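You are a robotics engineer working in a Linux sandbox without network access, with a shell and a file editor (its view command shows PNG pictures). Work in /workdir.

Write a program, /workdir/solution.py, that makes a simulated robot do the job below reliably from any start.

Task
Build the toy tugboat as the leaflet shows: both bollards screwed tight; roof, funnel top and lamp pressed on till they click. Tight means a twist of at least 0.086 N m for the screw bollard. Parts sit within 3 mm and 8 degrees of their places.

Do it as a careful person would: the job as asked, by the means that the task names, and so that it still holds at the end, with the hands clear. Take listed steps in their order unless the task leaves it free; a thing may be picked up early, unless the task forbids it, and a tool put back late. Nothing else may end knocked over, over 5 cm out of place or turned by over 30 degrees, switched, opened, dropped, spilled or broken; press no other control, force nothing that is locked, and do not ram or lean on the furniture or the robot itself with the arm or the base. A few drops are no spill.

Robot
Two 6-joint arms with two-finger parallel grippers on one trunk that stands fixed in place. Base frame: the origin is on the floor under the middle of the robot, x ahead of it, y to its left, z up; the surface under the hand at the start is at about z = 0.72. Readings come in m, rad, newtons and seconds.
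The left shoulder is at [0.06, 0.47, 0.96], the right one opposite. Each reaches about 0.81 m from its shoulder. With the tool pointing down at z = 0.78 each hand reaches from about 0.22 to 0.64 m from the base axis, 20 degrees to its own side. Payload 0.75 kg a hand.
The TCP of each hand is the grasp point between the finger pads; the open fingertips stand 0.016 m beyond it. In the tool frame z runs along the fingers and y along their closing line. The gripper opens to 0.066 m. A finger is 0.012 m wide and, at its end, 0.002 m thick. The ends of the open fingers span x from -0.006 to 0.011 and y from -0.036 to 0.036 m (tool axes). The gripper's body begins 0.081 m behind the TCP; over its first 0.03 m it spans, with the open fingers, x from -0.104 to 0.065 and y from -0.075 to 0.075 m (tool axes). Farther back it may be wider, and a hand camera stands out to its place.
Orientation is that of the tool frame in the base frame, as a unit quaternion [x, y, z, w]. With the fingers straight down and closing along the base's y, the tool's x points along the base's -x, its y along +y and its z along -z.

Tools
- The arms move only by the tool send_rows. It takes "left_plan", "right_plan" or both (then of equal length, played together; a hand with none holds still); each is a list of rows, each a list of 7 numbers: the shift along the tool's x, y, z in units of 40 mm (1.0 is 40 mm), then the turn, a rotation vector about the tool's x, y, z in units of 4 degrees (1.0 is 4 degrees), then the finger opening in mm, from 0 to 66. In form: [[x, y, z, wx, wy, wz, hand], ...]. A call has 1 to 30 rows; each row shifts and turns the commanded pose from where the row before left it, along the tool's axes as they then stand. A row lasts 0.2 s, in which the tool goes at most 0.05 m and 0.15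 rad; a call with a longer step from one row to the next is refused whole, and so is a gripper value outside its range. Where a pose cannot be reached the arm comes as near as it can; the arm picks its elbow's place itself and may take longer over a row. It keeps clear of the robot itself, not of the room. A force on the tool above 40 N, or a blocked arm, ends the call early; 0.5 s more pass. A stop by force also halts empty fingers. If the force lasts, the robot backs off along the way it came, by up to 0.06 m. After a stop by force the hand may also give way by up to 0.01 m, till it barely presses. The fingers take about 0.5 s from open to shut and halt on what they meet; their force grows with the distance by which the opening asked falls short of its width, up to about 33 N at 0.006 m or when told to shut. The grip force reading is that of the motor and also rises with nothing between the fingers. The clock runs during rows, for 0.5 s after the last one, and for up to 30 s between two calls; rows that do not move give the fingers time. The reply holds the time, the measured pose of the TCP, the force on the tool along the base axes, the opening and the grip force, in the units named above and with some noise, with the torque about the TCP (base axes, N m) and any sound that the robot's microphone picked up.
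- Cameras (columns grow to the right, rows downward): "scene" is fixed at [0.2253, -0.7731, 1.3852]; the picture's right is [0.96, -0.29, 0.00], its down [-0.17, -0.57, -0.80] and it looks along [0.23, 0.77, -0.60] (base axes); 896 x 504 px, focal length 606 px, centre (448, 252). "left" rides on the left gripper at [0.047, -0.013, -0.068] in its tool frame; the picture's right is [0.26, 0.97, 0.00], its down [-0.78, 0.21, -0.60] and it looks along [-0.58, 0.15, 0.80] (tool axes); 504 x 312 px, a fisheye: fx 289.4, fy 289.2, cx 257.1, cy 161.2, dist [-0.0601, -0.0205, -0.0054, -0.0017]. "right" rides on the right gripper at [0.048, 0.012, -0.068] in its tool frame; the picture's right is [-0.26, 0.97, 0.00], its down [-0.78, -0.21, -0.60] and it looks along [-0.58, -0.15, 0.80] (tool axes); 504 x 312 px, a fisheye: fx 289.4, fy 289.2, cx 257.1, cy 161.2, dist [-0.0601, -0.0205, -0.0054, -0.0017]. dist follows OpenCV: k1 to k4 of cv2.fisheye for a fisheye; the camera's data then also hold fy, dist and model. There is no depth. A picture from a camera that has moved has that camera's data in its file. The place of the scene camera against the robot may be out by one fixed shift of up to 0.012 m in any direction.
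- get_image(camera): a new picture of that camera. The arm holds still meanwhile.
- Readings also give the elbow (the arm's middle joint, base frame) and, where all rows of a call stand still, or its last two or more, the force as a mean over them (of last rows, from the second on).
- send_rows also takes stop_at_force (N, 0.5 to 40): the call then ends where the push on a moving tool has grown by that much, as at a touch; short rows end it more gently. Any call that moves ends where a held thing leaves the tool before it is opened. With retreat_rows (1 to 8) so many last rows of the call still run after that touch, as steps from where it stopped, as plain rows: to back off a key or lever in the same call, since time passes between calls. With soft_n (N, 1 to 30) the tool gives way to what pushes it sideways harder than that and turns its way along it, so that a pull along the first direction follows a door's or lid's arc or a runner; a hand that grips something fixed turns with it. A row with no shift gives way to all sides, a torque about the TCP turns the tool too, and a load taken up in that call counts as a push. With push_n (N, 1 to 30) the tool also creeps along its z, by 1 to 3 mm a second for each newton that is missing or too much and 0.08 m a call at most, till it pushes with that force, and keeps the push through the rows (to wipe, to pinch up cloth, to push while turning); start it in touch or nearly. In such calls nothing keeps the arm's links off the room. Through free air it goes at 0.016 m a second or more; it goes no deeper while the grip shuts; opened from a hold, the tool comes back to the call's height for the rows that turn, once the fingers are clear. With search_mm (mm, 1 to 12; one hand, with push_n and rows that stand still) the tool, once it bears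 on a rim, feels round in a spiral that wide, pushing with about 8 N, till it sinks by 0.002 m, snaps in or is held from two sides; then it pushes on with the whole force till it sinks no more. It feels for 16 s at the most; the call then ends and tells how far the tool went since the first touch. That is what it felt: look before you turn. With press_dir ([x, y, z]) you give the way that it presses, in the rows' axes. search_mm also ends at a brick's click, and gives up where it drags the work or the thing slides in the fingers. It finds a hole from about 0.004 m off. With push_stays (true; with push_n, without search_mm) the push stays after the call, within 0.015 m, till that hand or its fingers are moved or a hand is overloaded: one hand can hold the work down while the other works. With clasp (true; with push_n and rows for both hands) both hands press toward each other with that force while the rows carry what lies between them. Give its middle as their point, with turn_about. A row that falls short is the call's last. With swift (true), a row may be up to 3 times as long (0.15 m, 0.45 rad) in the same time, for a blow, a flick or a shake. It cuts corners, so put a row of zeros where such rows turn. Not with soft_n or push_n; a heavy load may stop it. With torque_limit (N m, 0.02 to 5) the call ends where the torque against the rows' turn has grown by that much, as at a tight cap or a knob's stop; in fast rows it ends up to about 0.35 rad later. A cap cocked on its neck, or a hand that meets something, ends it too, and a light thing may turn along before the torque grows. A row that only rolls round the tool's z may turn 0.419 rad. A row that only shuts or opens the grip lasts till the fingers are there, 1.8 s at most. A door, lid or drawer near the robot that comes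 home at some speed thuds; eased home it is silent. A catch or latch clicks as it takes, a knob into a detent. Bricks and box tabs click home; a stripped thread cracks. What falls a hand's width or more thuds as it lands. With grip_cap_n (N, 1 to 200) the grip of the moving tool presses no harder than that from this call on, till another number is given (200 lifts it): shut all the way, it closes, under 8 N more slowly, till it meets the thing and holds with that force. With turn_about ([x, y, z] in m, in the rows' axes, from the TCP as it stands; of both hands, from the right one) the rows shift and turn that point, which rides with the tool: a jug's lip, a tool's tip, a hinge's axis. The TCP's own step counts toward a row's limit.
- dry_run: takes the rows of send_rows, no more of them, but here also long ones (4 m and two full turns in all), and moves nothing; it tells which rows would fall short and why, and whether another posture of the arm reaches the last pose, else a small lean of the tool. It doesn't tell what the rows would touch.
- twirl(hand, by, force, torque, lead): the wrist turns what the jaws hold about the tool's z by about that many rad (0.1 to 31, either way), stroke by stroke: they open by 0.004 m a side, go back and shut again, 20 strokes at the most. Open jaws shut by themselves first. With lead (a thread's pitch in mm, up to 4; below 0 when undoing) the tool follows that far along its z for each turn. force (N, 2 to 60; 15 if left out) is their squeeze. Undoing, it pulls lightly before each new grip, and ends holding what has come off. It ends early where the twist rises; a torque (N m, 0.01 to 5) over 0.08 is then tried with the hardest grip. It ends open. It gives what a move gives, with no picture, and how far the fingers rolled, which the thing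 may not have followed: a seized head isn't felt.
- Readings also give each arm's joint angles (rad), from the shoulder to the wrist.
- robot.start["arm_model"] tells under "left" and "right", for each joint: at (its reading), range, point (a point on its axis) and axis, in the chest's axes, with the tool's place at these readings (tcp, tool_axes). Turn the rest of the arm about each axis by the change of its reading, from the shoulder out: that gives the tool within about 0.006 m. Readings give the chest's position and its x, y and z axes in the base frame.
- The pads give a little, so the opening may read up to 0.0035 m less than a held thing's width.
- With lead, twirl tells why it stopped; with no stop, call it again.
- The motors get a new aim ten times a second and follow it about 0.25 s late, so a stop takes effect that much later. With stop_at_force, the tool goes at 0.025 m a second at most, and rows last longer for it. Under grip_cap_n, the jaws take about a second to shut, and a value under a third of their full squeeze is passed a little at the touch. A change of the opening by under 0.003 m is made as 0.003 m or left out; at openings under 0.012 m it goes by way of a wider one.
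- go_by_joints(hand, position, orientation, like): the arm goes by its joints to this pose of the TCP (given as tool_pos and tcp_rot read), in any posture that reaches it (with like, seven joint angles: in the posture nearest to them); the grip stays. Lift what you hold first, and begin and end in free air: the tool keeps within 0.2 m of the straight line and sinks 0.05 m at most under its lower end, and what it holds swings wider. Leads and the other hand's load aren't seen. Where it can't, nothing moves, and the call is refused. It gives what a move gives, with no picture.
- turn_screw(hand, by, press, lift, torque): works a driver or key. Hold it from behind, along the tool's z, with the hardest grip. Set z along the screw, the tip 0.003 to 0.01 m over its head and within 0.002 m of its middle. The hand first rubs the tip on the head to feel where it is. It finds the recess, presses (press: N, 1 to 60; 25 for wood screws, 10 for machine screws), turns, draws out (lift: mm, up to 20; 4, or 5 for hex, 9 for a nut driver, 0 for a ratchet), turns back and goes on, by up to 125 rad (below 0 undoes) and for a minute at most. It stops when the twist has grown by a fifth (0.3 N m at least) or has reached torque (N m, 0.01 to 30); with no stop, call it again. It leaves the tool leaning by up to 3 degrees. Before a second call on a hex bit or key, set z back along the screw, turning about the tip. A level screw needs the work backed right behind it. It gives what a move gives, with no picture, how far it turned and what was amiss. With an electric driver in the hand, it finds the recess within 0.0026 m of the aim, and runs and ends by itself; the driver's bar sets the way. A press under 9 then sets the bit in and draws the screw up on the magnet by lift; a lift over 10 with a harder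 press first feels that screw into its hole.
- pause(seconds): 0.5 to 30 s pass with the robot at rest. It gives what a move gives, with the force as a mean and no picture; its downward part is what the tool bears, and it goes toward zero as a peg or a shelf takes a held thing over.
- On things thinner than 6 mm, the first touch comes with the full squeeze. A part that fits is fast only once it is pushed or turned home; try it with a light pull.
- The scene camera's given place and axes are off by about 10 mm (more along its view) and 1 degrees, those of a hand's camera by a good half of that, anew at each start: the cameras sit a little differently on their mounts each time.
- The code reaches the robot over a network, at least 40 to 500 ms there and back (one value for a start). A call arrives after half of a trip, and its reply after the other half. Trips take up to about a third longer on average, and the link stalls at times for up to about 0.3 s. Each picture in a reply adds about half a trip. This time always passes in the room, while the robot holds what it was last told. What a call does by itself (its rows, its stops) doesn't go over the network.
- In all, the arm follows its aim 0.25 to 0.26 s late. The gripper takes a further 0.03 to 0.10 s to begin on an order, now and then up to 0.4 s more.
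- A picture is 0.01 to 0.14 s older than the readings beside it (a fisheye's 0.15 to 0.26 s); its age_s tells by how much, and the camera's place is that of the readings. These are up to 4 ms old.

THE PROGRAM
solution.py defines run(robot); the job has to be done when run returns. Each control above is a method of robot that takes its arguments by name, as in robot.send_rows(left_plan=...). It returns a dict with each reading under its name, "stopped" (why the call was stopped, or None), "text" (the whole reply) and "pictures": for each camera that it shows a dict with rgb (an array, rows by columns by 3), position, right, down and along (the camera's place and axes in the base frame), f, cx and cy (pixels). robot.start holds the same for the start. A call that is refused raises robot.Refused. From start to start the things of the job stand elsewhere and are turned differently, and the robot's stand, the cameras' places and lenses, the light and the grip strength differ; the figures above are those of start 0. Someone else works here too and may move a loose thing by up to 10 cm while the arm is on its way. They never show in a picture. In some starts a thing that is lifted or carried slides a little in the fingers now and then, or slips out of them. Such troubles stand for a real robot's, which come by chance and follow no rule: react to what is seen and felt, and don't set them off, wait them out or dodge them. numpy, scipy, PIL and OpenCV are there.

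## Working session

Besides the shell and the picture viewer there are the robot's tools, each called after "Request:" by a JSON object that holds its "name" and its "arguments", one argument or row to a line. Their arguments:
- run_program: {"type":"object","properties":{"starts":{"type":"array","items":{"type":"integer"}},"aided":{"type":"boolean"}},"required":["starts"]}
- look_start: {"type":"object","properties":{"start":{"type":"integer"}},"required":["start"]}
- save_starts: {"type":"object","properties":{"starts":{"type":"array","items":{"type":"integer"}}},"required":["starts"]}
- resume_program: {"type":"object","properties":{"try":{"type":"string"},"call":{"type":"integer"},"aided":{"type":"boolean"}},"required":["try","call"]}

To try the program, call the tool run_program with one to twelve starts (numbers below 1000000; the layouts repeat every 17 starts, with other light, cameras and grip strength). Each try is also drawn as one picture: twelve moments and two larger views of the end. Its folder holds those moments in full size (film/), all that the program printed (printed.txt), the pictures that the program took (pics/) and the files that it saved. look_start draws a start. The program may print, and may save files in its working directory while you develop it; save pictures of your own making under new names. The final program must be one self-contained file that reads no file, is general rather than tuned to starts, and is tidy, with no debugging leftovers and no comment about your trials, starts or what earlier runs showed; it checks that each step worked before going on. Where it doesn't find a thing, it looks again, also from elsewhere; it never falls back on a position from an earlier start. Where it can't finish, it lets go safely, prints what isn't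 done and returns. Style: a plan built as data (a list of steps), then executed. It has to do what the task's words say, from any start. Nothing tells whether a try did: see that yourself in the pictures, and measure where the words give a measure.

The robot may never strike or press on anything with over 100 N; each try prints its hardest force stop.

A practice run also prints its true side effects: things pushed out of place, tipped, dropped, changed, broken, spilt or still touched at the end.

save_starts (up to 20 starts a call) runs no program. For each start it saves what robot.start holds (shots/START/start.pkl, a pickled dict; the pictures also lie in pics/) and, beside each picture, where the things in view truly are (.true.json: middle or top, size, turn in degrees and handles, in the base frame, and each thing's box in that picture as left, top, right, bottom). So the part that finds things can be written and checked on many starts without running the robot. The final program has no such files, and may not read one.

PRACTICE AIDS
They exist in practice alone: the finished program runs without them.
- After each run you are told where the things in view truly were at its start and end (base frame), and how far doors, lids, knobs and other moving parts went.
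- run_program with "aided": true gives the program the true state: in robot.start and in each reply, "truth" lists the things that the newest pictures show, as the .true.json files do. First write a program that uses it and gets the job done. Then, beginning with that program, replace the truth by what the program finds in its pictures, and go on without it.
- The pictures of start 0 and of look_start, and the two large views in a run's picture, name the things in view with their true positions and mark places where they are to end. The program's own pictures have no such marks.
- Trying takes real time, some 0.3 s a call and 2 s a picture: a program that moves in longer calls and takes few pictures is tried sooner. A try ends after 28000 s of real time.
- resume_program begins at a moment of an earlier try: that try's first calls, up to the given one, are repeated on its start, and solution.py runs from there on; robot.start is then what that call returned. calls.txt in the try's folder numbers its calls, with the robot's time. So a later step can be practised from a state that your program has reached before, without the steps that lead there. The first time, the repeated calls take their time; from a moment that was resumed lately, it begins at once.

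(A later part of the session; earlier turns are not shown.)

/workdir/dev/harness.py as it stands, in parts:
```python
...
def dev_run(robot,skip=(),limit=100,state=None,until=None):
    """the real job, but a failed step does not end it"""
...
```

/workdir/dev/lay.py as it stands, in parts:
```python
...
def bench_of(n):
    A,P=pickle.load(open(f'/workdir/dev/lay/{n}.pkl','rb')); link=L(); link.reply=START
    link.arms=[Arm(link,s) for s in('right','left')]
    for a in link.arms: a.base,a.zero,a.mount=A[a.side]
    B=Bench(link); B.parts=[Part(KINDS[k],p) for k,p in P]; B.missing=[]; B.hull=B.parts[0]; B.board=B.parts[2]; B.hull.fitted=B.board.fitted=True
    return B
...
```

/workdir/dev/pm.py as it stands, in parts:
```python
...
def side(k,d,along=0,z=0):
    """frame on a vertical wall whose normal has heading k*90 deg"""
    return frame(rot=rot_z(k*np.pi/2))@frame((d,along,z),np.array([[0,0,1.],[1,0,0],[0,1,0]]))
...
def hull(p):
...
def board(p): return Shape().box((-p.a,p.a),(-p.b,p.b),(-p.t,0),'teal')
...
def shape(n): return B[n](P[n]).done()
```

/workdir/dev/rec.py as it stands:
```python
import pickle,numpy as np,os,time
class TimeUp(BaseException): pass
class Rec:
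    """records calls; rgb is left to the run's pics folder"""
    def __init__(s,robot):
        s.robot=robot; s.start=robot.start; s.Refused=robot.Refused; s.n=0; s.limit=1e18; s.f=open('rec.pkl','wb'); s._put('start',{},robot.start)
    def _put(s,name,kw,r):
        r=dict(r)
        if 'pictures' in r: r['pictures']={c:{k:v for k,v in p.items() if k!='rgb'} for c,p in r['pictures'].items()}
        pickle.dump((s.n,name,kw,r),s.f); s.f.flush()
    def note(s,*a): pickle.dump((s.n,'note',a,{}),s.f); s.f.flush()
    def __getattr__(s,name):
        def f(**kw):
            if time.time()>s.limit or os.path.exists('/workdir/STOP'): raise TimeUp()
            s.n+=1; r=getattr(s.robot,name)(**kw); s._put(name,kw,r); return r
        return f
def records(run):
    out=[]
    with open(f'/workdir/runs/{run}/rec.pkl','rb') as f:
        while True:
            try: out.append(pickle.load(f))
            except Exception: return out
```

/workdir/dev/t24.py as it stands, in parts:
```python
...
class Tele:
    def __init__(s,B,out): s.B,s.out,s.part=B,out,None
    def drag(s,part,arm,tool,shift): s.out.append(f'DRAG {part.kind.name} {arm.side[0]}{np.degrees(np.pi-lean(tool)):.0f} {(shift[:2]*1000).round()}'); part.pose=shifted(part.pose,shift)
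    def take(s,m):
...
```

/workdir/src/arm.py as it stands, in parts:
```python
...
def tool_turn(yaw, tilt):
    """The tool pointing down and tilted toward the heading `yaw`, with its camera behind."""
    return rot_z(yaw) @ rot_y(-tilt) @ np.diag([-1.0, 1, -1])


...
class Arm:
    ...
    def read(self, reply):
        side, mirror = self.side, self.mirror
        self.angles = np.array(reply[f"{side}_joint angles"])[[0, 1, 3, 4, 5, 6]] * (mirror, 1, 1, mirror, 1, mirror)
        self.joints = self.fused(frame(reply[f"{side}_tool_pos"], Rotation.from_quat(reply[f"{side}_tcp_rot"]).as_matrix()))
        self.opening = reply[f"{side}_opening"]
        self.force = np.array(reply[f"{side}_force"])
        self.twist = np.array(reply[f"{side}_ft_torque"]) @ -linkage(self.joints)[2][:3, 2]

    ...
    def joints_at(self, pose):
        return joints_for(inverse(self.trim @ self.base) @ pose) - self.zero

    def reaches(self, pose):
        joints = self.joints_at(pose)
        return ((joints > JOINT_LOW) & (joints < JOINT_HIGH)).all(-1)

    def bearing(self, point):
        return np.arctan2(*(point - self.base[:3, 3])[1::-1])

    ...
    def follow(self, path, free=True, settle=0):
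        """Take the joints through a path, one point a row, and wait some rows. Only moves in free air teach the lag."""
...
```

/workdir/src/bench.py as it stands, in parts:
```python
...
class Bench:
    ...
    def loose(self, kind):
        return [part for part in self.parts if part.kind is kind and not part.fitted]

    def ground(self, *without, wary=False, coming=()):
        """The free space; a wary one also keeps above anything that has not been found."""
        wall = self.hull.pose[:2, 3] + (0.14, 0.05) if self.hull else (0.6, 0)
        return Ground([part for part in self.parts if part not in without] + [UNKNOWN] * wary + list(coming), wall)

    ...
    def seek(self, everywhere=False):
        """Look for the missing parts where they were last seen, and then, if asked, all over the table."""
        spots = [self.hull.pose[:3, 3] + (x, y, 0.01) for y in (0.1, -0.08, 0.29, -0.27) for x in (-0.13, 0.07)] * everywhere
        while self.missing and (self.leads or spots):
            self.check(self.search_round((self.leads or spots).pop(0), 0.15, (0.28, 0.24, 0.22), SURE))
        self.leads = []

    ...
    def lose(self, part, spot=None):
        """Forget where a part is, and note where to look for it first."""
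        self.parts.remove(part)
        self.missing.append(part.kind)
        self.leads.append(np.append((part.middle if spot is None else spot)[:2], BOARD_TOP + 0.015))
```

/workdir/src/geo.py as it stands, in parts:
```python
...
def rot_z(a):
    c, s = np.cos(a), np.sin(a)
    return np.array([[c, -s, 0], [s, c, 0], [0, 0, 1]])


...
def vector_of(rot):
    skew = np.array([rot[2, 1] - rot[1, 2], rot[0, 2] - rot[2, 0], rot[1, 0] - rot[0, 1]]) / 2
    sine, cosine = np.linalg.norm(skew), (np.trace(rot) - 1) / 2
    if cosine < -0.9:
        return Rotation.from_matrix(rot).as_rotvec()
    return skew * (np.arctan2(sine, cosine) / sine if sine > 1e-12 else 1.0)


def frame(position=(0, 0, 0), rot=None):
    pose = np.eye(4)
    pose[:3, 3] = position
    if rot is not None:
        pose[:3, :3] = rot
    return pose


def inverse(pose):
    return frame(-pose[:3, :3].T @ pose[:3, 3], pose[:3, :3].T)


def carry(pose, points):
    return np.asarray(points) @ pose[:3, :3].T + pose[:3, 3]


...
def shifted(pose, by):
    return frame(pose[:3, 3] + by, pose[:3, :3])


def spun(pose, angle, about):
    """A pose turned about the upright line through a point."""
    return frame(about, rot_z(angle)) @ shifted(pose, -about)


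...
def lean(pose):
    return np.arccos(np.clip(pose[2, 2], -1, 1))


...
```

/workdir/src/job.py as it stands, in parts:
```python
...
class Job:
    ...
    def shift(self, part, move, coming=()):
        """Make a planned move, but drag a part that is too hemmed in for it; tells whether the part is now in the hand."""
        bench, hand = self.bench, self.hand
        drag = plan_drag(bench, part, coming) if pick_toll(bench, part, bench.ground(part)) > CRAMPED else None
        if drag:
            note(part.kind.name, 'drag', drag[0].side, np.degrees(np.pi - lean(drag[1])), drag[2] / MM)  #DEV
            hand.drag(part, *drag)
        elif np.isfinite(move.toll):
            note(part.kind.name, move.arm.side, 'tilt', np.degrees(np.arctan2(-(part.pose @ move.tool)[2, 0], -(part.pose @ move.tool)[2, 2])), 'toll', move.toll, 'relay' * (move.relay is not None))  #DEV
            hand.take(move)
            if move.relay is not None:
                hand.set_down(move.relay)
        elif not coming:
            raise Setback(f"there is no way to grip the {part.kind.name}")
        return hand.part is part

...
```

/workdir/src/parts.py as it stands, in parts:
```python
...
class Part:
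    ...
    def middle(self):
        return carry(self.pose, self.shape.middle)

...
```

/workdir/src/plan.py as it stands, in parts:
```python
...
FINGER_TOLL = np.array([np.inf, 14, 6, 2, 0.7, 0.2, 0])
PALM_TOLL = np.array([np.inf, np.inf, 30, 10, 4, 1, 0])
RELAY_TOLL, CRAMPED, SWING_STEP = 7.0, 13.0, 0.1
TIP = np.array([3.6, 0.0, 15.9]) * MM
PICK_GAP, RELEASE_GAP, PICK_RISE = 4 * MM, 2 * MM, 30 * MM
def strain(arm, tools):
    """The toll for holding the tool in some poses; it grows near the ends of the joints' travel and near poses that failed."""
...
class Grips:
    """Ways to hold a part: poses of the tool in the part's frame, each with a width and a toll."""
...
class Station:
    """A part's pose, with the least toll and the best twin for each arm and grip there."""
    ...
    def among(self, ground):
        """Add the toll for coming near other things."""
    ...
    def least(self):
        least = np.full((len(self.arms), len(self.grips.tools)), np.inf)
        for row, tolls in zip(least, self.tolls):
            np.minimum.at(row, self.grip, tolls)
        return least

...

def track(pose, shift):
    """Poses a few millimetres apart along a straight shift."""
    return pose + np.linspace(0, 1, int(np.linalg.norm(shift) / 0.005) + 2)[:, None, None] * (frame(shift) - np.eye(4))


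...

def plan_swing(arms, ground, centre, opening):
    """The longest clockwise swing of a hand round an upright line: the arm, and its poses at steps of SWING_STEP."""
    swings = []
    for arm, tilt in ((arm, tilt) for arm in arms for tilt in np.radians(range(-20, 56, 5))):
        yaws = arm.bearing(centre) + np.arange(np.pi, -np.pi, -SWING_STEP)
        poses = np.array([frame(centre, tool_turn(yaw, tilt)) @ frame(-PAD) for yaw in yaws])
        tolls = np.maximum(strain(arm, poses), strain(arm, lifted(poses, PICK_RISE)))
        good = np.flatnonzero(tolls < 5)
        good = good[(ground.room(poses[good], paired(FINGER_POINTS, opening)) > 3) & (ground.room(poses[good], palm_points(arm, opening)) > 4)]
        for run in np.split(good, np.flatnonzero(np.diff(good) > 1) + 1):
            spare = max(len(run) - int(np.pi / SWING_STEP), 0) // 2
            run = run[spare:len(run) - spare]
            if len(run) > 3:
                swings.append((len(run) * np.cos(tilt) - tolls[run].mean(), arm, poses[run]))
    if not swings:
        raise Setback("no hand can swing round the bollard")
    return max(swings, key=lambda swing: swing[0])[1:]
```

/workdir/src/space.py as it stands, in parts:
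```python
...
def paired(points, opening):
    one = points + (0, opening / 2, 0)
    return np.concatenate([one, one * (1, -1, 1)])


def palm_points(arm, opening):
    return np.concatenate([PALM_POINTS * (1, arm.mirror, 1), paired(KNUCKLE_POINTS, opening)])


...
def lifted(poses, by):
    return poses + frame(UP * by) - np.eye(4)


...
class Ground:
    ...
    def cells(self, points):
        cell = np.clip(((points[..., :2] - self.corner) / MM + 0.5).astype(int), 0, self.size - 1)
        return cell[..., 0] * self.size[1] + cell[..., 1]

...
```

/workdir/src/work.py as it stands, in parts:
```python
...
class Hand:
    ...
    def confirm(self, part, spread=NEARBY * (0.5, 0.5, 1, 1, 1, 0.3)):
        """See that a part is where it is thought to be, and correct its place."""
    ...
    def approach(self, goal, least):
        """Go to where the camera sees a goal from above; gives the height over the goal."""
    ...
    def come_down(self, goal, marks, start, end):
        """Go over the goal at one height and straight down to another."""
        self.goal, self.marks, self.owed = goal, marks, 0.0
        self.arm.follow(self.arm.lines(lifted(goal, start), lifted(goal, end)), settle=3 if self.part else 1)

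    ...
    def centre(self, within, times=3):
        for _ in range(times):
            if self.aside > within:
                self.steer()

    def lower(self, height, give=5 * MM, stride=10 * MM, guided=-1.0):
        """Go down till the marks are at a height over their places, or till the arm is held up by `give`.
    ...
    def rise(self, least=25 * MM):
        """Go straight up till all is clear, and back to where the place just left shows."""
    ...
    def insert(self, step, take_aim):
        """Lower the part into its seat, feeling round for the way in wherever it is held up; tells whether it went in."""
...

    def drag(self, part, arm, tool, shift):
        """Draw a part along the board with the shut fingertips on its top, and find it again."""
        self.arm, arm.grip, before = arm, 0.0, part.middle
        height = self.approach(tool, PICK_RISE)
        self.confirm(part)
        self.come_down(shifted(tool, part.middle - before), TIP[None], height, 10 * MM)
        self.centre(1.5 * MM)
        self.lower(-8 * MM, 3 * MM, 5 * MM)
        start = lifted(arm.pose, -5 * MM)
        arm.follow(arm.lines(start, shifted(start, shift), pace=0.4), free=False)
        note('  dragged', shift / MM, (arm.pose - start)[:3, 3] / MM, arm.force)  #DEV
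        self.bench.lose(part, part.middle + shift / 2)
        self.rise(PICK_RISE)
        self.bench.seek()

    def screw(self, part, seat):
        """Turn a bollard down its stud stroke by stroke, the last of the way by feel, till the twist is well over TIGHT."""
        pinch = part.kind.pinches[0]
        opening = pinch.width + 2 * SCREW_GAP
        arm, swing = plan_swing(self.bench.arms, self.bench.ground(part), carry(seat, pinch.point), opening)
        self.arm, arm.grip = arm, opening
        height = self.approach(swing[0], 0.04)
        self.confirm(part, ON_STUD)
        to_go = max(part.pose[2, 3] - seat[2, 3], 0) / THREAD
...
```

View /workdir/v/a.png

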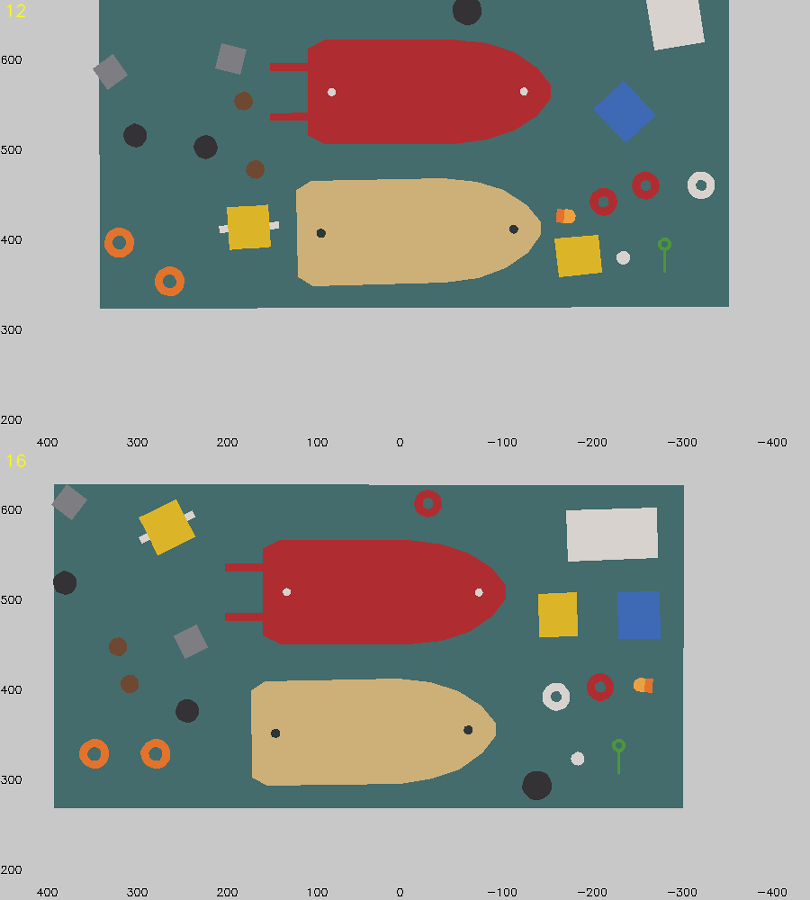

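```bash
cd /workdir; ls runs/022_start2 | grep -v "^o0" | head -30; ls runs/022_start2/film; python3 -c "
import cv2
for f in ['start0/pics/000_scene.png']: print(cv2.imread(f).shape)"; ls runs; cat mont.py
```

```text
calls.txt
film
film.png
pics
printed.txt
solution.py
00_0s.png
01_0s.png
02_0s.png
03_0s.png
04_0s.png
05_0s.png
06_3s.png
07_3s.png
08_3s.png
09_3s.png
10_3s.png
11_3s.png
(504, 896, 3)
002_start0
003_start16
004_start16
005_start16
006_start3
007_start3
007_start8
008_start3
008_start8
010_start4
011_start0
011_start1
011_start10
011_start11
011_start12
011_start15
011_start2
011_start5
011_start6
011_start7
012_start2
013_start2
014_start2
015_start2
016_start2
017_start2
018_start2
019_start2
020_start2
021_start2
022_start2
023_start0
023_start1
023_start2
023_start3
023_start4
023_start5
023_start6
023_start7
024_start13
024_start14
024_start16
024_start3
024_start8
024_start9
import cv2,numpy as np,sys
def mont(ims,out,cols=2,scale=1.8,rot=False,labels=None):
    L=[]
    for i,im in enumerate(ims):
        if isinstance(im,str): im=cv2.imread(im)
        if rot: im=im[::-1,::-1]
        im=cv2.resize(np.ascontiguousarray(im),None,fx=scale,fy=scale,interpolation=cv2.INTER_CUBIC)
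        if labels: cv2.putText(im,str(labels[i]),(4,16),0,0.55,(0,255,255),1,cv2.LINE_AA)
        L.append(im)
    h=max(i.shape[0] for i in L); w=max(i.shape[1] for i in L)
    L=[np.pad(i,((0,h-i.shape[0]),(0,w-i.shape[1]),(0,0))) for i in L]
    while len(L)%cols: L.append(L[0]*0)
    cv2.imwrite(out,np.vstack([np.hstack(L[k:k+cols]) for k in range(0,len(L),cols)]))
if __name__=='__main__':
    import os
    mont(sys.argv[4:],sys.argv[1],int(sys.argv[2]),float(sys.argv[3]),labels=[os.path.basename(p) for p in sys.argv[4:]])
```

View /workdir/start0/pics/000_scene.png

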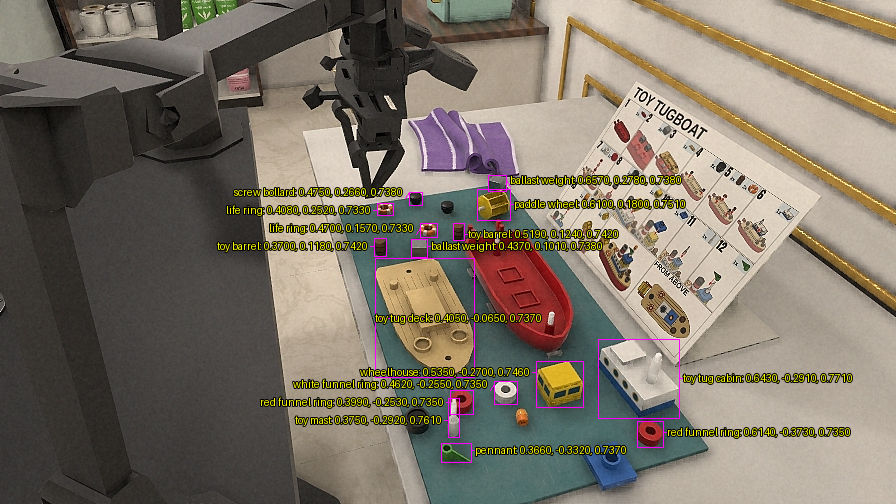

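```bash
cd /workdir/dev; cat > t44.py <<'E'
from lay import *
for n,kind in((12,FUNNEL_TOP),(16,RED_RING),(15,RED_RING),(6,RED_RING),(6,FUNNEL_TOP),(13,RED_RING)):
    B=bench_of(n); p=max(B.loose(kind),key=lambda p:p.middle[0]); g=B.ground(p); touch=np.append(p.middle[:2],p.top)
    print(n,kind.name,touch.round(3),carry(inverse(B.hull.pose),p.middle).round(3))
    for arm in B.arms:
        par=np.array([(yaw,tilt,roll) for yaw in range(-180,180,10) for tilt in range(0,81,3) for roll in range(-180,180,10)])
        turns=Rotation.from_euler('ZY',np.c_[arm.bearing(touch)+np.radians(par[:,0]),-np.radians(par[:,1])]).as_matrix()@np.diag([-1.,1,-1])@Rotation.from_euler('z',np.radians(par[:,2:3])).as_matrix()
        T=np.tile(np.eye(4),(len(par),1,1)); T[:,:3,:3]=turns; T[:,:3,3]=touch-turns@TIP
        ok=arm.reaches(T); T,par=T[ok],par[ok]
        if not len(T): print('  ',arm.side,'unreachable'); continue
        cl=[]
        for t in T:
            P=carry(t,np.concatenate([palm_points(arm,0),paired(FINGER_POINTS[FINGER_POINTS[:,2]<0.005],0)])); cl.append((P[:,2]-g.floor-g.maps[g.cells(P),2]).min())
        cl=np.array(cl); o=np.argsort(-cl)[:4]
        print('  ',arm.side,len(T),'min tilt',par[:,1].min(),[(par[i].tolist(),round(cl[i]*1000),arm.joints_at(T[i]).round(2).tolist()) for i in o[:2]])
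E
python3 t44.py
```

```text
12 funnel top [ 0.66 -0.07  0.74] [0.04 0.09 0.01]
   right 1205 min tilt 39 [([0, 39, 20], -4, [0.62, 1.22, 0.67, -0.09, 0.6, 0.34]), ([0, 39, 10], -6, [0.62, 1.22, 0.67, -0.09, 0.6, 0.17])]
   left unreachable
16 red funnel ring [ 0.61 -0.03  0.74] [0.05 0.1  0.01]
   right 2061 min tilt 33 [([20, 39, 80], 18, [0.61, 1.2, 0.72, 0.43, 0.64, 0.67]), ([20, 39, 70], 17, [0.61, 1.2, 0.71, 0.43, 0.64, 0.5])]
   left 135 min tilt 48 [([-10, 54, -20], -17, [-0.68, 1.22, 0.81, -0.8, 0.26, 0.54]), ([0, 48, -90], -18, [-0.72, 1.23, 0.73, -0.02, 0.34, -1.58])]
15 red funnel ring [0.54 0.   0.74] [-0.03  0.09  0.01]
   right 4032 min tilt 21 [([40, 33, 60], 14, [0.64, 1.22, 0.63, 0.52, 0.91, -0.02]), ([30, 27, 60], 13, [0.69, 1.21, 0.6, 0.33, 0.92, 0.29])]
   left 4094 min tilt 21 [([-40, 33, -60], 14, [-0.62, 1.22, 0.62, -0.55, 0.93, 0.02]), ([-30, 27, -60], 13, [-0.67, 1.22, 0.6, -0.36, 0.93, -0.29])]
6 red funnel ring [0.6  0.05 0.74] [0.02 0.09 0.01]
   right unreachable
   left 3380 min tilt 24 [([-40, 42, -60], 9, [-0.52, 1.23, 0.69, -0.69, 0.82, 0.1]), ([-30, 33, -50], 8, [-0.58, 1.21, 0.65, -0.38, 0.82, -0.13])]
6 funnel top [ 0.6  -0.01  0.74] [0.08 0.09 0.01]
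   right 1744 min tilt 36 [([10, 36, 80], 22, [0.65, 1.23, 0.62, 0.25, 0.7, 1.03]), ([20, 39, -90], 21, [0.62, 1.22, 0.67, 0.48, 0.68, -2.29])]
   left 1099 min tilt 39 [([-20, 45, -30], -3, [-0.65, 1.22, 0.73, -0.55, 0.53, 0.23]), ([0, 39, -10], -4, [-0.74, 1.22, 0.67, 0.06, 0.55, -0.28])]
13 red funnel ring [0.56 0.01 0.74] [0.02 0.1  0.01]
   right 3046 min tilt 27 [([0, 27, 50], 20, [0.74, 1.23, 0.56, 0.05, 0.88, 0.85]), ([20, 30, 80], 20, [0.67, 1.23, 0.59, 0.32, 0.86, 0.83])]
   left 3581 min tilt 24 [([-20, 27, 30], 20, [-0.69, 1.22, 0.59, -0.26, 0.88, 1.05]), ([-20, 27, -50], 20, [-0.68, 1.23, 0.57, -0.26, 0.89, -0.34])]
```

```bash
cd /workdir/dev; cat > t44.py <<'E'
from lay import *
for n,kind in((12,FUNNEL_TOP),(16,RED_RING),(6,RED_RING)):
    B=bench_of(n); p=max(B.loose(kind),key=lambda p:p.middle[0]); g=B.ground(p); touch=np.append(p.middle[:2],p.top)
    print(n,kind.name,touch.round(3),carry(inverse(B.hull.pose),p.middle).round(3))
    for arm in B.arms:
      for op in (0,0.033,0.066):
        par=np.array([(yaw,tilt,roll) for yaw in range(-60,61,10) for tilt in range(0,71,2) for roll in range(-180,180,10)])
        turns=Rotation.from_euler('ZY',np.c_[arm.bearing(touch)+np.radians(par[:,0]),-np.radians(par[:,1])]).as_matrix()@np.diag([-1.,1,-1])@Rotation.from_euler('z',np.radians(par[:,2:3])).as_matrix()
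        tip=TIP-np.outer(np.sign(turns[:,2,1]),(0,op/2,0))
        T=np.tile(np.eye(4),(len(par),1,1)); T[:,:3,:3]=turns; T[:,:3,3]=touch-np.einsum('nij,nj->ni',turns,tip)
        ok=arm.reaches(T); T,par=T[ok],par[ok]
        if not len(T): continue
        cl=[]; pts=np.concatenate([palm_points(arm,op),paired(FINGER_POINTS[FINGER_POINTS[:,2]<-0.005],op)])
        for t in T:
            P=carry(t,pts); c=P[:,2]-g.floor-g.maps[g.cells(P),2]; cl.append((c.min(),c.argmin()))
        cl=np.array(cl); o=np.argsort(-cl[:,0])[:4]
        print('  ',arm.side,op,len(T),[(par[i].tolist(),round(cl[i,0]*1000),(pts[int(cl[i,1])]*1000).round().tolist()) for i in o[:3]])
E
python3 t44.py
```

```text
12 funnel top [ 0.66 -0.07  0.74] [0.04 0.09 0.01]
   right 0 1718 [([0, 40, 20], -5, [29.0, -14.0, -37.0]), ([10, 40, 30], -6, [29.0, -14.0, -37.0]), ([0, 38, 50], -7, [18.0, -22.0, -30.0])]
   right 0.033 1785 [([20, 44, 40], -6, [29.0, -22.0, -37.0]), ([20, 44, 30], -7, [60.0, -5.0, -82.0]), ([20, 46, 40], -7, [29.0, -22.0, -37.0])]
   right 0.066 1720 [([30, 50, 50], 19, [13.0, -45.0, -7.0]), ([20, 46, 20], 14, [70.0, -5.0, -62.0]), ([20, 42, 20], 13, [-9.0, 35.0, -7.0])]
16 red funnel ring [ 0.61 -0.03  0.74] [0.05 0.1  0.01]
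   right 0 2859 [([20, 38, 80], 23, [13.0, -12.0, -7.0]), ([20, 38, 70], 20, [40.0, -5.0, -62.0]), ([20, 40, 80], 19, [29.0, -14.0, -63.0])]
   right 0.033 2574 [([20, 40, 70], 21, [13.0, -28.0, -7.0]), ([20, 40, 60], 21, [13.0, -28.0, -7.0]), ([20, 42, 70], 20, [13.0, -28.0, -7.0])]
   right 0.066 2629 [([20, 40, 50], 21, [13.0, -43.0, -6.0]), ([20, 42, 70], 20, [13.0, -45.0, -7.0]), ([20, 42, 60], 20, [13.0, -45.0, -7.0])]
   left 0 231 [([-10, 52, -20], -15, [29.0, -6.0, -37.0]), ([0, 50, 0], -16, [29.0, -6.0, -37.0]), ([0, 50, -10], -16, [29.0, 6.0, -37.0])]
   left 0.033 195 [([-10, 52, -20], -13, [29.0, 22.0, -46.0]), ([0, 50, -10], -16, [29.0, 22.0, -37.0]), ([-20, 60, -20], -17, [70.0, 5.0, -62.0])]
   left 0.066 340 [([-20, 50, -10], -2, [70.0, 5.0, -62.0]), ([-20, 52, -20], -2, [29.0, 39.0, -63.0]), ([-20, 54, -20], -5, [29.0, 39.0, -63.0])]
6 red funnel ring [0.6  0.05 0.74] [0.02 0.09 0.01]
   left 0 4710 [([-40, 42, -60], 9, [29.0, -14.0, -37.0]), ([-30, 32, -50], 8, [29.0, -6.0, -37.0]), ([-20, 28, -30], 7, [29.0, -6.0, -37.0])]
   left 0.033 4298 [([-40, 40, -60], 21, [13.0, 28.0, -7.0]), ([-40, 42, -60], 20, [13.0, 28.0, -7.0]), ([-40, 44, -60], 19, [13.0, 28.0, -7.0])]
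   left 0.066 4328 [([-40, 34, -20], 21, [13.0, -36.0, -6.0]), ([-30, 34, -20], 21, [13.0, -36.0, -6.0]), ([-30, 36, -20], 21, [13.0, -36.0, -6.0])]
```

```bash
cd /workdir; python3 - <<'E'
p='src/plan.py'; s=open(p).read()
a=s.index("def track(pose, shift):"); b=s.index("def plan_swing(")
s=s[:a]+'''def drag_ends(bench, part, coming):
    """The shifts along the board that take a part to where it can be gripped, with their tolls, the best first."""
    ground, later, grips = bench.ground(part), bench.ground(part, coming=coming), Grips(part.kind)
    skin, ends = part.shape.skin(4 * MM), []
    poses = [spun(part.pose, turn, part.middle) for turn in ((0,) if part.kind.repeats == ROUND and part.upright else (-0.25, 0.25))]
    possible = [grips.possible(pose) for pose in poses]

    def toll_at(shift, ground):
        return max(Station(bench.arms, grips, shifted(pose, shift), possible=ways).among(ground).least.min()
                   for pose, ways in zip(poses, possible))

    for way in (rot_z(angle)[:, 0] for angle in np.radians(range(0, 360, 10))):
        before = np.inf
        for length in np.arange(0.02, 0.17, 0.015):
            room = ground.room(np.array([shifted(part.pose, way * gone + UP * 3 * MM) for gone in np.arange(0, length, 0.005)]), skin)
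            on_board = np.abs(carry(inverse(bench.board.pose), part.middle + way * length)) < BOARD.shape.high - 0.01
            if room.min() < min(room[0], 3) or not on_board[:2].all():
                break
            toll = toll_at(way * length, later)
            if coming and toll > RELAY_TOLL:
                toll = min(toll, toll_at(way * length, ground) + RELAY_TOLL)
            ends.append((max(toll, min(before, toll + 10)) + 40 * length, way * length))
            if max(toll, before) < 3:
                break
            before = toll
    return sorted((end for end in ends if np.isfinite(end[0])), key=lambda end: end[0])


def plan_drag(bench, part, coming=()):
    """How a fingertip can draw a part to where it can be gripped: the arm, its pose, the tip and the shift, or None."""
    ground, ends, best = bench.ground(part), drag_ends(bench, part, coming), (np.inf, None)
    touch = np.append(part.middle[:2], part.top)

    def toll_of(arm, opening, tools):
        toll = np.maximum(strain(arm, lifted(tools, -4 * MM)), strain(arm, lifted(tools, PICK_RISE))) + 25 * opening
        for table, points in ((FINGER_TOLL, paired(FINGER_POINTS, opening)), (PALM_TOLL, palm_points(arm, opening))):
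            toll[np.isfinite(toll)] += table[ground.room(lifted(tools[np.isfinite(toll)], -3 * MM), points)]
        return toll

    for arm, opening in ((arm, opening) for opening in (0, WIDE_OPEN) for arm in bench.arms):
        turns = np.array([tool_turn(arm.bearing(touch) + yaw, tilt) @ rot_z(roll) for yaw in np.radians(range(-90, 91, 15))
                          for tilt in np.radians(range(0, 61, 5)) for roll in np.radians(range(-180, 180, 15))])
        tips = TIP - turns[:, 2] * (4 * MM, 0, 0) - np.where(turns[:, 2, 1:2] < 0, -1, 1) * (0, opening / 2, 0)
        tools = np.array([frame(touch - turn @ tip, turn) for turn, tip in zip(turns, tips)])
        at_first = toll_of(arm, opening, tools)
        for toll, shift in ends:
            worst = at_first.copy()
            for share in np.linspace(1, 0, int(np.linalg.norm(shift) / 0.008), endpoint=False):
                alive = worst + toll < best[0]
                worst[alive] = np.maximum(worst[alive], toll_of(arm, opening, tools[alive] + frame(shift * share) - np.eye(4)))
            if worst.min() + toll < best[0]:
                best = worst.min() + toll, (arm, tools[worst.argmin()], tips[worst.argmin()], shift)
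    return best[1]


'''+s[b:]
open(p,'w').write(s)
p='src/work.py'; s=open(p).read()
s=s.replace('''    def drag(self, part, arm, tool, shift):
        """Draw a part along the board with the shut fingertips on its top, and find it again."""
        self.arm, arm.grip, before = arm, 0.0, part.middle''','''    def drag(self, part, arm, tool, tip, shift):
        """Draw a part along the board with a fingertip on its top, and find it again."""
        self.arm, arm.grip, before = arm, 2 * abs(tip[1]), part.middle''').replace("part.middle - before), TIP[None], height","part.middle - before), tip[None], height")
open(p,'w').write(s)
p='src/job.py'; s=open(p).read()
s=s.replace("drag[2] / MM)","drag[2] / MM, drag[3] / MM)")
open(p,'w').write(s)
p='dev/t24.py'; s=open(p).read()
s=s.replace("tool,shift): s.out.append(f'DRAG {part.kind.name} {arm.side[0]}{np.degrees(np.pi-lean(tool)):.0f}","tool,tip,shift): s.out.append(f'DRAG {part.kind.name} {arm.side[0]}{np.degrees(np.pi-lean(tool)):.0f} y{tip[1]*1000:.0f} q2={arm.joints_at(tool)[1]:.2f}")
open(p,'w').write(s)
E
cd dev; (python3 t24.py 5 6 12 > /tmp/a.txt 2>&1 &  python3 t24.py 13 15 16 > /tmp/b.txt 2>&1; wait); cat /tmp/a.txt /tmp/b.txt
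```

```text
5 [ 0.46 -0.13] 22 DRAG ballast weight l35 y0 q2=1.14 [ 0. 80.]; |9s|; ballast weight:l-20(10)>; bollard:l0(8)>
6 [0.51 0.07] 23 DRAG red funnel ring l50 y33 q2=1.20 [  0. 125.]; DRAG funnel top r40 y0 q2=1.19 [-11. -64.]; |11s|; cabin:r-15(8)>; wheelhouse:r-45(6)*
12 [ 0.57 -0.03] 28 |12s|; ballast weight:l10(11)>; deck:r35(9); bollard:l-0(8)>; barrel:l0(8)>; cabin:r25(12)>; FAIL there is no way to grip the funnel top
13 [0.46 0.02] 26 DRAG red funnel ring r35 y0 q2=1.14 [ -0. -80.]; |10s|; pennant:r-25(9)>; lamp:r-30(18)*>
15 [ 0.46 -0.03] 22 DRAG red funnel ring l30 y0 q2=1.17 [  0. 110.]; |11s|
16 [0.51 0.02] 20 DRAG red funnel ring r45 y-33 q2=1.16 [  9. -49.]; |9s|
```

```bash
cd /workdir/dev; cat > t45.py <<'E'
from lay import *
B=bench_of(12); p=B.loose(FUNNEL_TOP)[0]
print([(round(t,1),(s[:2]*1000).round().tolist()) for t,s in drag_ends(B,p,())])
g=B.ground(p); skin=p.shape.skin(4*MM)
for y in np.arange(0,0.17,0.02):
    q=shifted(p.pose,np.array([0,-y,0])); print(y,g.room(np.array([lifted(q,3*MM)]),skin),Station(B.arms,Grips(p.kind),q).least.min().round(1),Station(B.arms,Grips(p.kind),q).among(g).least.min().round(1),carry(inverse(B.board.pose),carry(q,p.shape.middle)).round(3))
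print(plan_drag(B,p))
E
python3 t45.py
```

```text
[(6.0, [16.0, -94.0]), (6.1, [-19.0, -108.0]), (6.1, [-0.0, -95.0]), (6.7, [-38.0, -103.0]), (7.4, [14.0, -79.0]), (9.2, [-16.0, -94.0]), (14.9, [-0.0, -80.0]), (15.8, [-32.0, -89.0]), (16.8, [11.0, -64.0]), (18.6, [-14.0, -79.0]), (24.3, [-0.0, -65.0]), (25.2, [-27.0, -75.0])]
0.0 [5] 3.6 inf [0.06 0.15 0.01]
0.02 [5] 1.9 inf [0.08 0.15 0.01]
0.04 [5] 1.1 inf [0.1  0.15 0.01]
0.06 [5] 0.7 inf [0.12 0.15 0.01]
0.08 [5] 0.4 2.3 [0.14 0.15 0.01]
0.1 [5] 0.4 0.6 [0.16 0.15 0.01]
0.12 [5] 0.3 0.6 [0.18 0.15 0.01]
0.14 [5] 0.2 0.8 [0.2  0.15 0.01]
0.16 [5] 0.2 1.5 [0.22 0.15 0.01]
None
```

```bash
cd /workdir/dev; cat > t44.py <<'E'
from lay import *
B=bench_of(12); p=B.loose(FUNNEL_TOP)[0]; g=B.ground(p); arm=B.arms[0]
for dy in (0,0.02,0.04,0.06,0.08,0.095):
      touch=np.append(p.middle[:2]-(0,dy),p.top)
      for op in (0,0.066):
        par=np.array([(yaw,tilt,roll) for yaw in range(-60,61,15) for tilt in range(0,61,5) for roll in range(-180,180,15)])
        turns=Rotation.from_euler('ZY',np.c_[arm.bearing(p.middle)+np.radians(par[:,0]),-np.radians(par[:,1])]).as_matrix()@np.diag([-1.,1,-1])@Rotation.from_euler('z',np.radians(par[:,2:3])).as_matrix()
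        tip=TIP-np.outer(np.sign(turns[:,2,1]),(0,op/2,0))
        T=np.tile(np.eye(4),(len(par),1,1)); T[:,:3,:3]=turns; T[:,:3,3]=touch-np.einsum('nij,nj->ni',turns,tip)
        ok=arm.reaches(lifted(T,-0.004))&arm.reaches(lifted(T,0.03)); T,par=T[ok],par[ok]
        a=g.room(lifted(T,-0.003),palm_points(arm,op)); b=g.room(lifted(T,-0.003),paired(FINGER_POINTS,op)); m=np.minimum(a,b)
        o=np.argsort(-m)[:9]
        print(dy,op,len(T),' '.join(f'{par[i].tolist()}:{a[i]}{b[i]}' for i in o if m[i]>0))
E
python3 t44.py
```

```text
0 0 238 
0 0.066 233 [30, 50, 45]:45 [30, 55, 45]:35 [30, 55, 60]:15 [30, 60, 45]:15 [30, 60, 60]:15
0.02 0 460 [30, 55, 90]:16
0.02 0.066 327 [30, 40, -165]:55 [30, 60, 75]:45 [30, 45, -165]:45 [30, 50, 60]:45 [30, 55, 75]:45 [30, 60, 90]:36 [30, 45, -135]:53 [15, 40, 45]:25 [30, 50, -135]:15
0.04 0 535 [30, 45, -45]:55 [30, 45, 0]:55 [30, 45, -15]:55 [30, 45, -30]:55 [30, 50, -15]:55 [30, 50, -30]:55 [30, 45, 105]:55 [30, 45, 90]:56 [30, 40, -60]:55
0.04 0.066 466 [30, 55, 90]:66 [30, 60, 90]:66 [30, 50, 90]:66 [30, 60, 105]:55 [15, 40, 60]:55 [30, 45, -105]:55 [30, 50, -120]:55 [30, 50, -135]:55 [30, 55, -120]:55
0.06 0 646 [30, 40, -90]:66 [30, 35, -90]:66 [15, 30, 90]:66 [30, 50, -120]:55 [30, 50, -15]:55 [30, 50, 0]:65 [30, 50, -30]:55 [30, 50, -75]:55 [30, 40, -15]:65
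0.06 0.066 596 [30, 50, 90]:66 [30, 55, 90]:66 [30, 45, 90]:66 [30, 45, -90]:66 [30, 50, -90]:66 [15, 40, 90]:66 [30, 55, -135]:55 [30, 50, 75]:55 [30, 55, -120]:55
0.08 0 781 [30, 30, -105]:66 [30, 30, -90]:66 [30, 30, -75]:66 [30, 35, -75]:66 [15, 40, -90]:66 [15, 25, 105]:66 [15, 30, -105]:66 [15, 30, -90]:66 [15, 30, 90]:66
0.08 0.066 712 [30, 45, 90]:66 [30, 40, -90]:66 [15, 60, -90]:66 [0, 35, 75]:66 [15, 40, -90]:66 [15, 40, 90]:66 [15, 45, -90]:66 [15, 45, 90]:66 [15, 35, -90]:66
0.095 0 854 [-15, 30, 75]:66 [30, 30, -90]:66 [30, 30, -75]:66 [0, 20, -120]:66 [0, 25, -105]:66 [0, 25, -90]:66 [0, 25, -60]:66 [0, 25, 90]:66 [0, 30, -105]:66
0.095 0.066 833 [30, 45, -90]:66 [30, 40, -90]:66 [30, 35, 75]:66 [30, 35, -90]:66 [-15, 35, 75]:66 [15, 35, -75]:66 [15, 40, 90]:66 [15, 45, -90]:66 [15, 45, 90]:66
```

```bash
cd /workdir; python3 - <<'E'
p='src/plan.py'; s=open(p).read()
a=s.index("def plan_drag("); b=s.index("def plan_swing(")
s=s[:a]+'''def glide(tools, tolls, shift, toll_of, limit):
    """The best way along a shift for a tool that may turn a little at each step: its worst toll, and its poses."""
    turns, count, trail = tools[:, :3, :3].reshape(-1, 9), int(np.linalg.norm(shift) / 0.008), []
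    moved = lambda index, step: tools[index] + frame(shift * step / count) - np.eye(4)
    for step in range(1, count + 1):
        alive = np.argsort(tolls)[:200]
        change = 3 - turns[alive] @ turns.T
        arrival = tolls[alive, None] + np.where(change < 0.11, 5 * change, np.inf)
        trail.append(alive[arrival.argmin(0)])
        tolls = np.where(arrival.min(0) < limit, arrival.min(0), np.inf)
        near = np.isfinite(tolls)
        if not near.any():
            return np.inf, None
        tolls[near] = np.maximum(tolls[near], toll_of(moved(near, step)))
    chain = [tolls.argmin()]
    for came_from in trail[::-1]:
        chain.insert(0, came_from[chain[0]])
    return tolls.min(), np.array([moved(index, step) for step, index in enumerate(chain)])


def plan_drag(bench, part, coming=()):
    """How a fingertip can draw a part to where it can be gripped: the arm, the tip and the tool's poses, or None."""
    ground, ends, best = bench.ground(part), drag_ends(bench, part, coming), (np.inf, None)
    touch = np.append(part.middle[:2], part.top)
    for arm, side in ((arm, side) for side in (0, -1, 1) for arm in bench.arms):
        opening, tip = abs(side) * WIDE_OPEN, TIP + (0, side * WIDE_OPEN / 2, 0)

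        def toll_of(tools):
            toll = np.maximum(strain(arm, lifted(tools, -4 * MM)), strain(arm, lifted(tools, PICK_RISE))) + 2 * abs(side)
            for table, points in ((FINGER_TOLL, paired(FINGER_POINTS, opening)), (PALM_TOLL, palm_points(arm, opening))):
                toll[np.isfinite(toll)] += table[ground.room(lifted(tools[np.isfinite(toll)], -3 * MM), points)]
            return toll

        turns = [tool_turn(arm.bearing(touch) + yaw, tilt) @ rot_z(roll) for yaw in np.radians(range(-70, 71, 10))
                 for tilt in np.radians(range(0, 61, 5)) for roll in np.radians(range(-180, 180, 15))]
        tools = np.array([frame(touch - turn @ (tip - turn[2] * (4 * MM, 0, 0)), turn) for turn in turns])
        at_first = toll_of(tools)
        for end_toll, shift in ends[:10]:
            toll, way = glide(tools, at_first, shift, toll_of, best[0] - end_toll)
            best = min(best, (toll + end_toll, (arm, tip, way)), key=lambda pair: pair[0])
    return best[1]


'''+s[b:]
open(p,'w').write(s)
p='src/work.py'; s=open(p).read()
a=s.index("    def drag("); b=s.index("    def screw(")
s=s[:a]+'''    def drag(self, part, arm, tip, way):
        """Draw a part along the board with a fingertip on its top, and find it again."""
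        self.arm, arm.grip, before = arm, 2 * abs(tip[1]), part.middle
        height = self.approach(way[0], PICK_RISE)
        self.confirm(part)
        way[:, :3, 3] += part.middle - before
        self.come_down(way[0], tip[None], height, 10 * MM)
        self.centre(1.5 * MM)
        self.lower(-8 * MM, 3 * MM, 5 * MM)
        path = arm.joints_at(lifted(way, self.height - 5 * MM))
        if np.isfinite(path).all():
            arm.follow(path, free=False)
        note('  dragged', self.height / MM, (arm.pose - way[-1])[:3, 3] / MM, arm.force)  #DEV
        self.bench.lose(part, carry(arm.pose, tip))
        self.rise(PICK_RISE)
        self.bench.seek()

'''+s[b:]
open(p,'w').write(s)
p='src/job.py'; s=open(p).read()
s=s.replace("np.degrees(np.pi - lean(drag[1])), drag[2] / MM, drag[3] / MM)","np.degrees(np.pi - lean(drag[2][0])), drag[1] / MM, (carry(drag[2][-1], drag[1]) - carry(drag[2][0], drag[1])) / MM)")
open(p,'w').write(s)
p='dev/t24.py'; s=open(p).read()
s=s.replace("def drag(s,part,arm,tool,tip,shift): s.out.append(f'DRAG","def drag(s,part,arm,tip,way): tool=way[0]; shift=(carry(way[-1],tip)-carry(tool,tip))*(1,1,0); s.out.append(f'DRAG turn{np.degrees(np.linalg.norm(vector_of(tool[:3,:3].T@way[-1][:3,:3]))):.0f}")
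open(p,'w').write(s)
E
cd dev; (python3 t24.py 5 6 12 > /tmp/a.txt 2>&1 &  python3 t24.py 13 15 16 > /tmp/b.txt 2>&1; wait); cat /tmp/a.txt /tmp/b.txt
```

```text
5 [ 0.46 -0.13] 25 DRAG turn5 ballast weight l35 y0 q2=1.12 [-14.  79.]; |13s|; ballast weight:l-20(9)>; bollard:l0(8)>
6 [0.51 0.07] 27 DRAG turn13 red funnel ring l40 y33 q2=1.12 [ -0. 125.]; DRAG turn13 funnel top r40 y0 q2=1.18 [-12. -64.]; |15s|; cabin:r-15(8)>; wheelhouse:r-45(6)*
12 [ 0.57 -0.03] 22 DRAG turn15 funnel top r60 y-33 q2=1.20 [ -19. -108.]; |9s|; ballast weight:l10(11)>; deck:r35(9); bollard:l-0(8)>; barrel:l0(8)>; cabin:r25(12)>
13 [0.46 0.02] 27 DRAG turn5 red funnel ring r35 y0 q2=1.13 [ -0. -80.]; |13s|; pennant:r-25(9)>; lamp:r-30(18)*>
15 [ 0.46 -0.03] 26 DRAG turn0 red funnel ring l30 y0 q2=1.17 [  0. 110.]; |15s|
16 [0.51 0.02] 20 DRAG turn30 red funnel ring r40 y0 q2=1.19 [ -0. -80.]; |10s|
```

```bash
cd /workdir; cat > solution.py <<'E'
import sys; sys.path[:0]=['/workdir/src','/workdir/dev']
from harness import *
def run(robot):
    dev_run(robot,skip=('weight','bollard','barrel','life ring'),limit=45)
E
rm -f STOP
```

```text
(no output)
```

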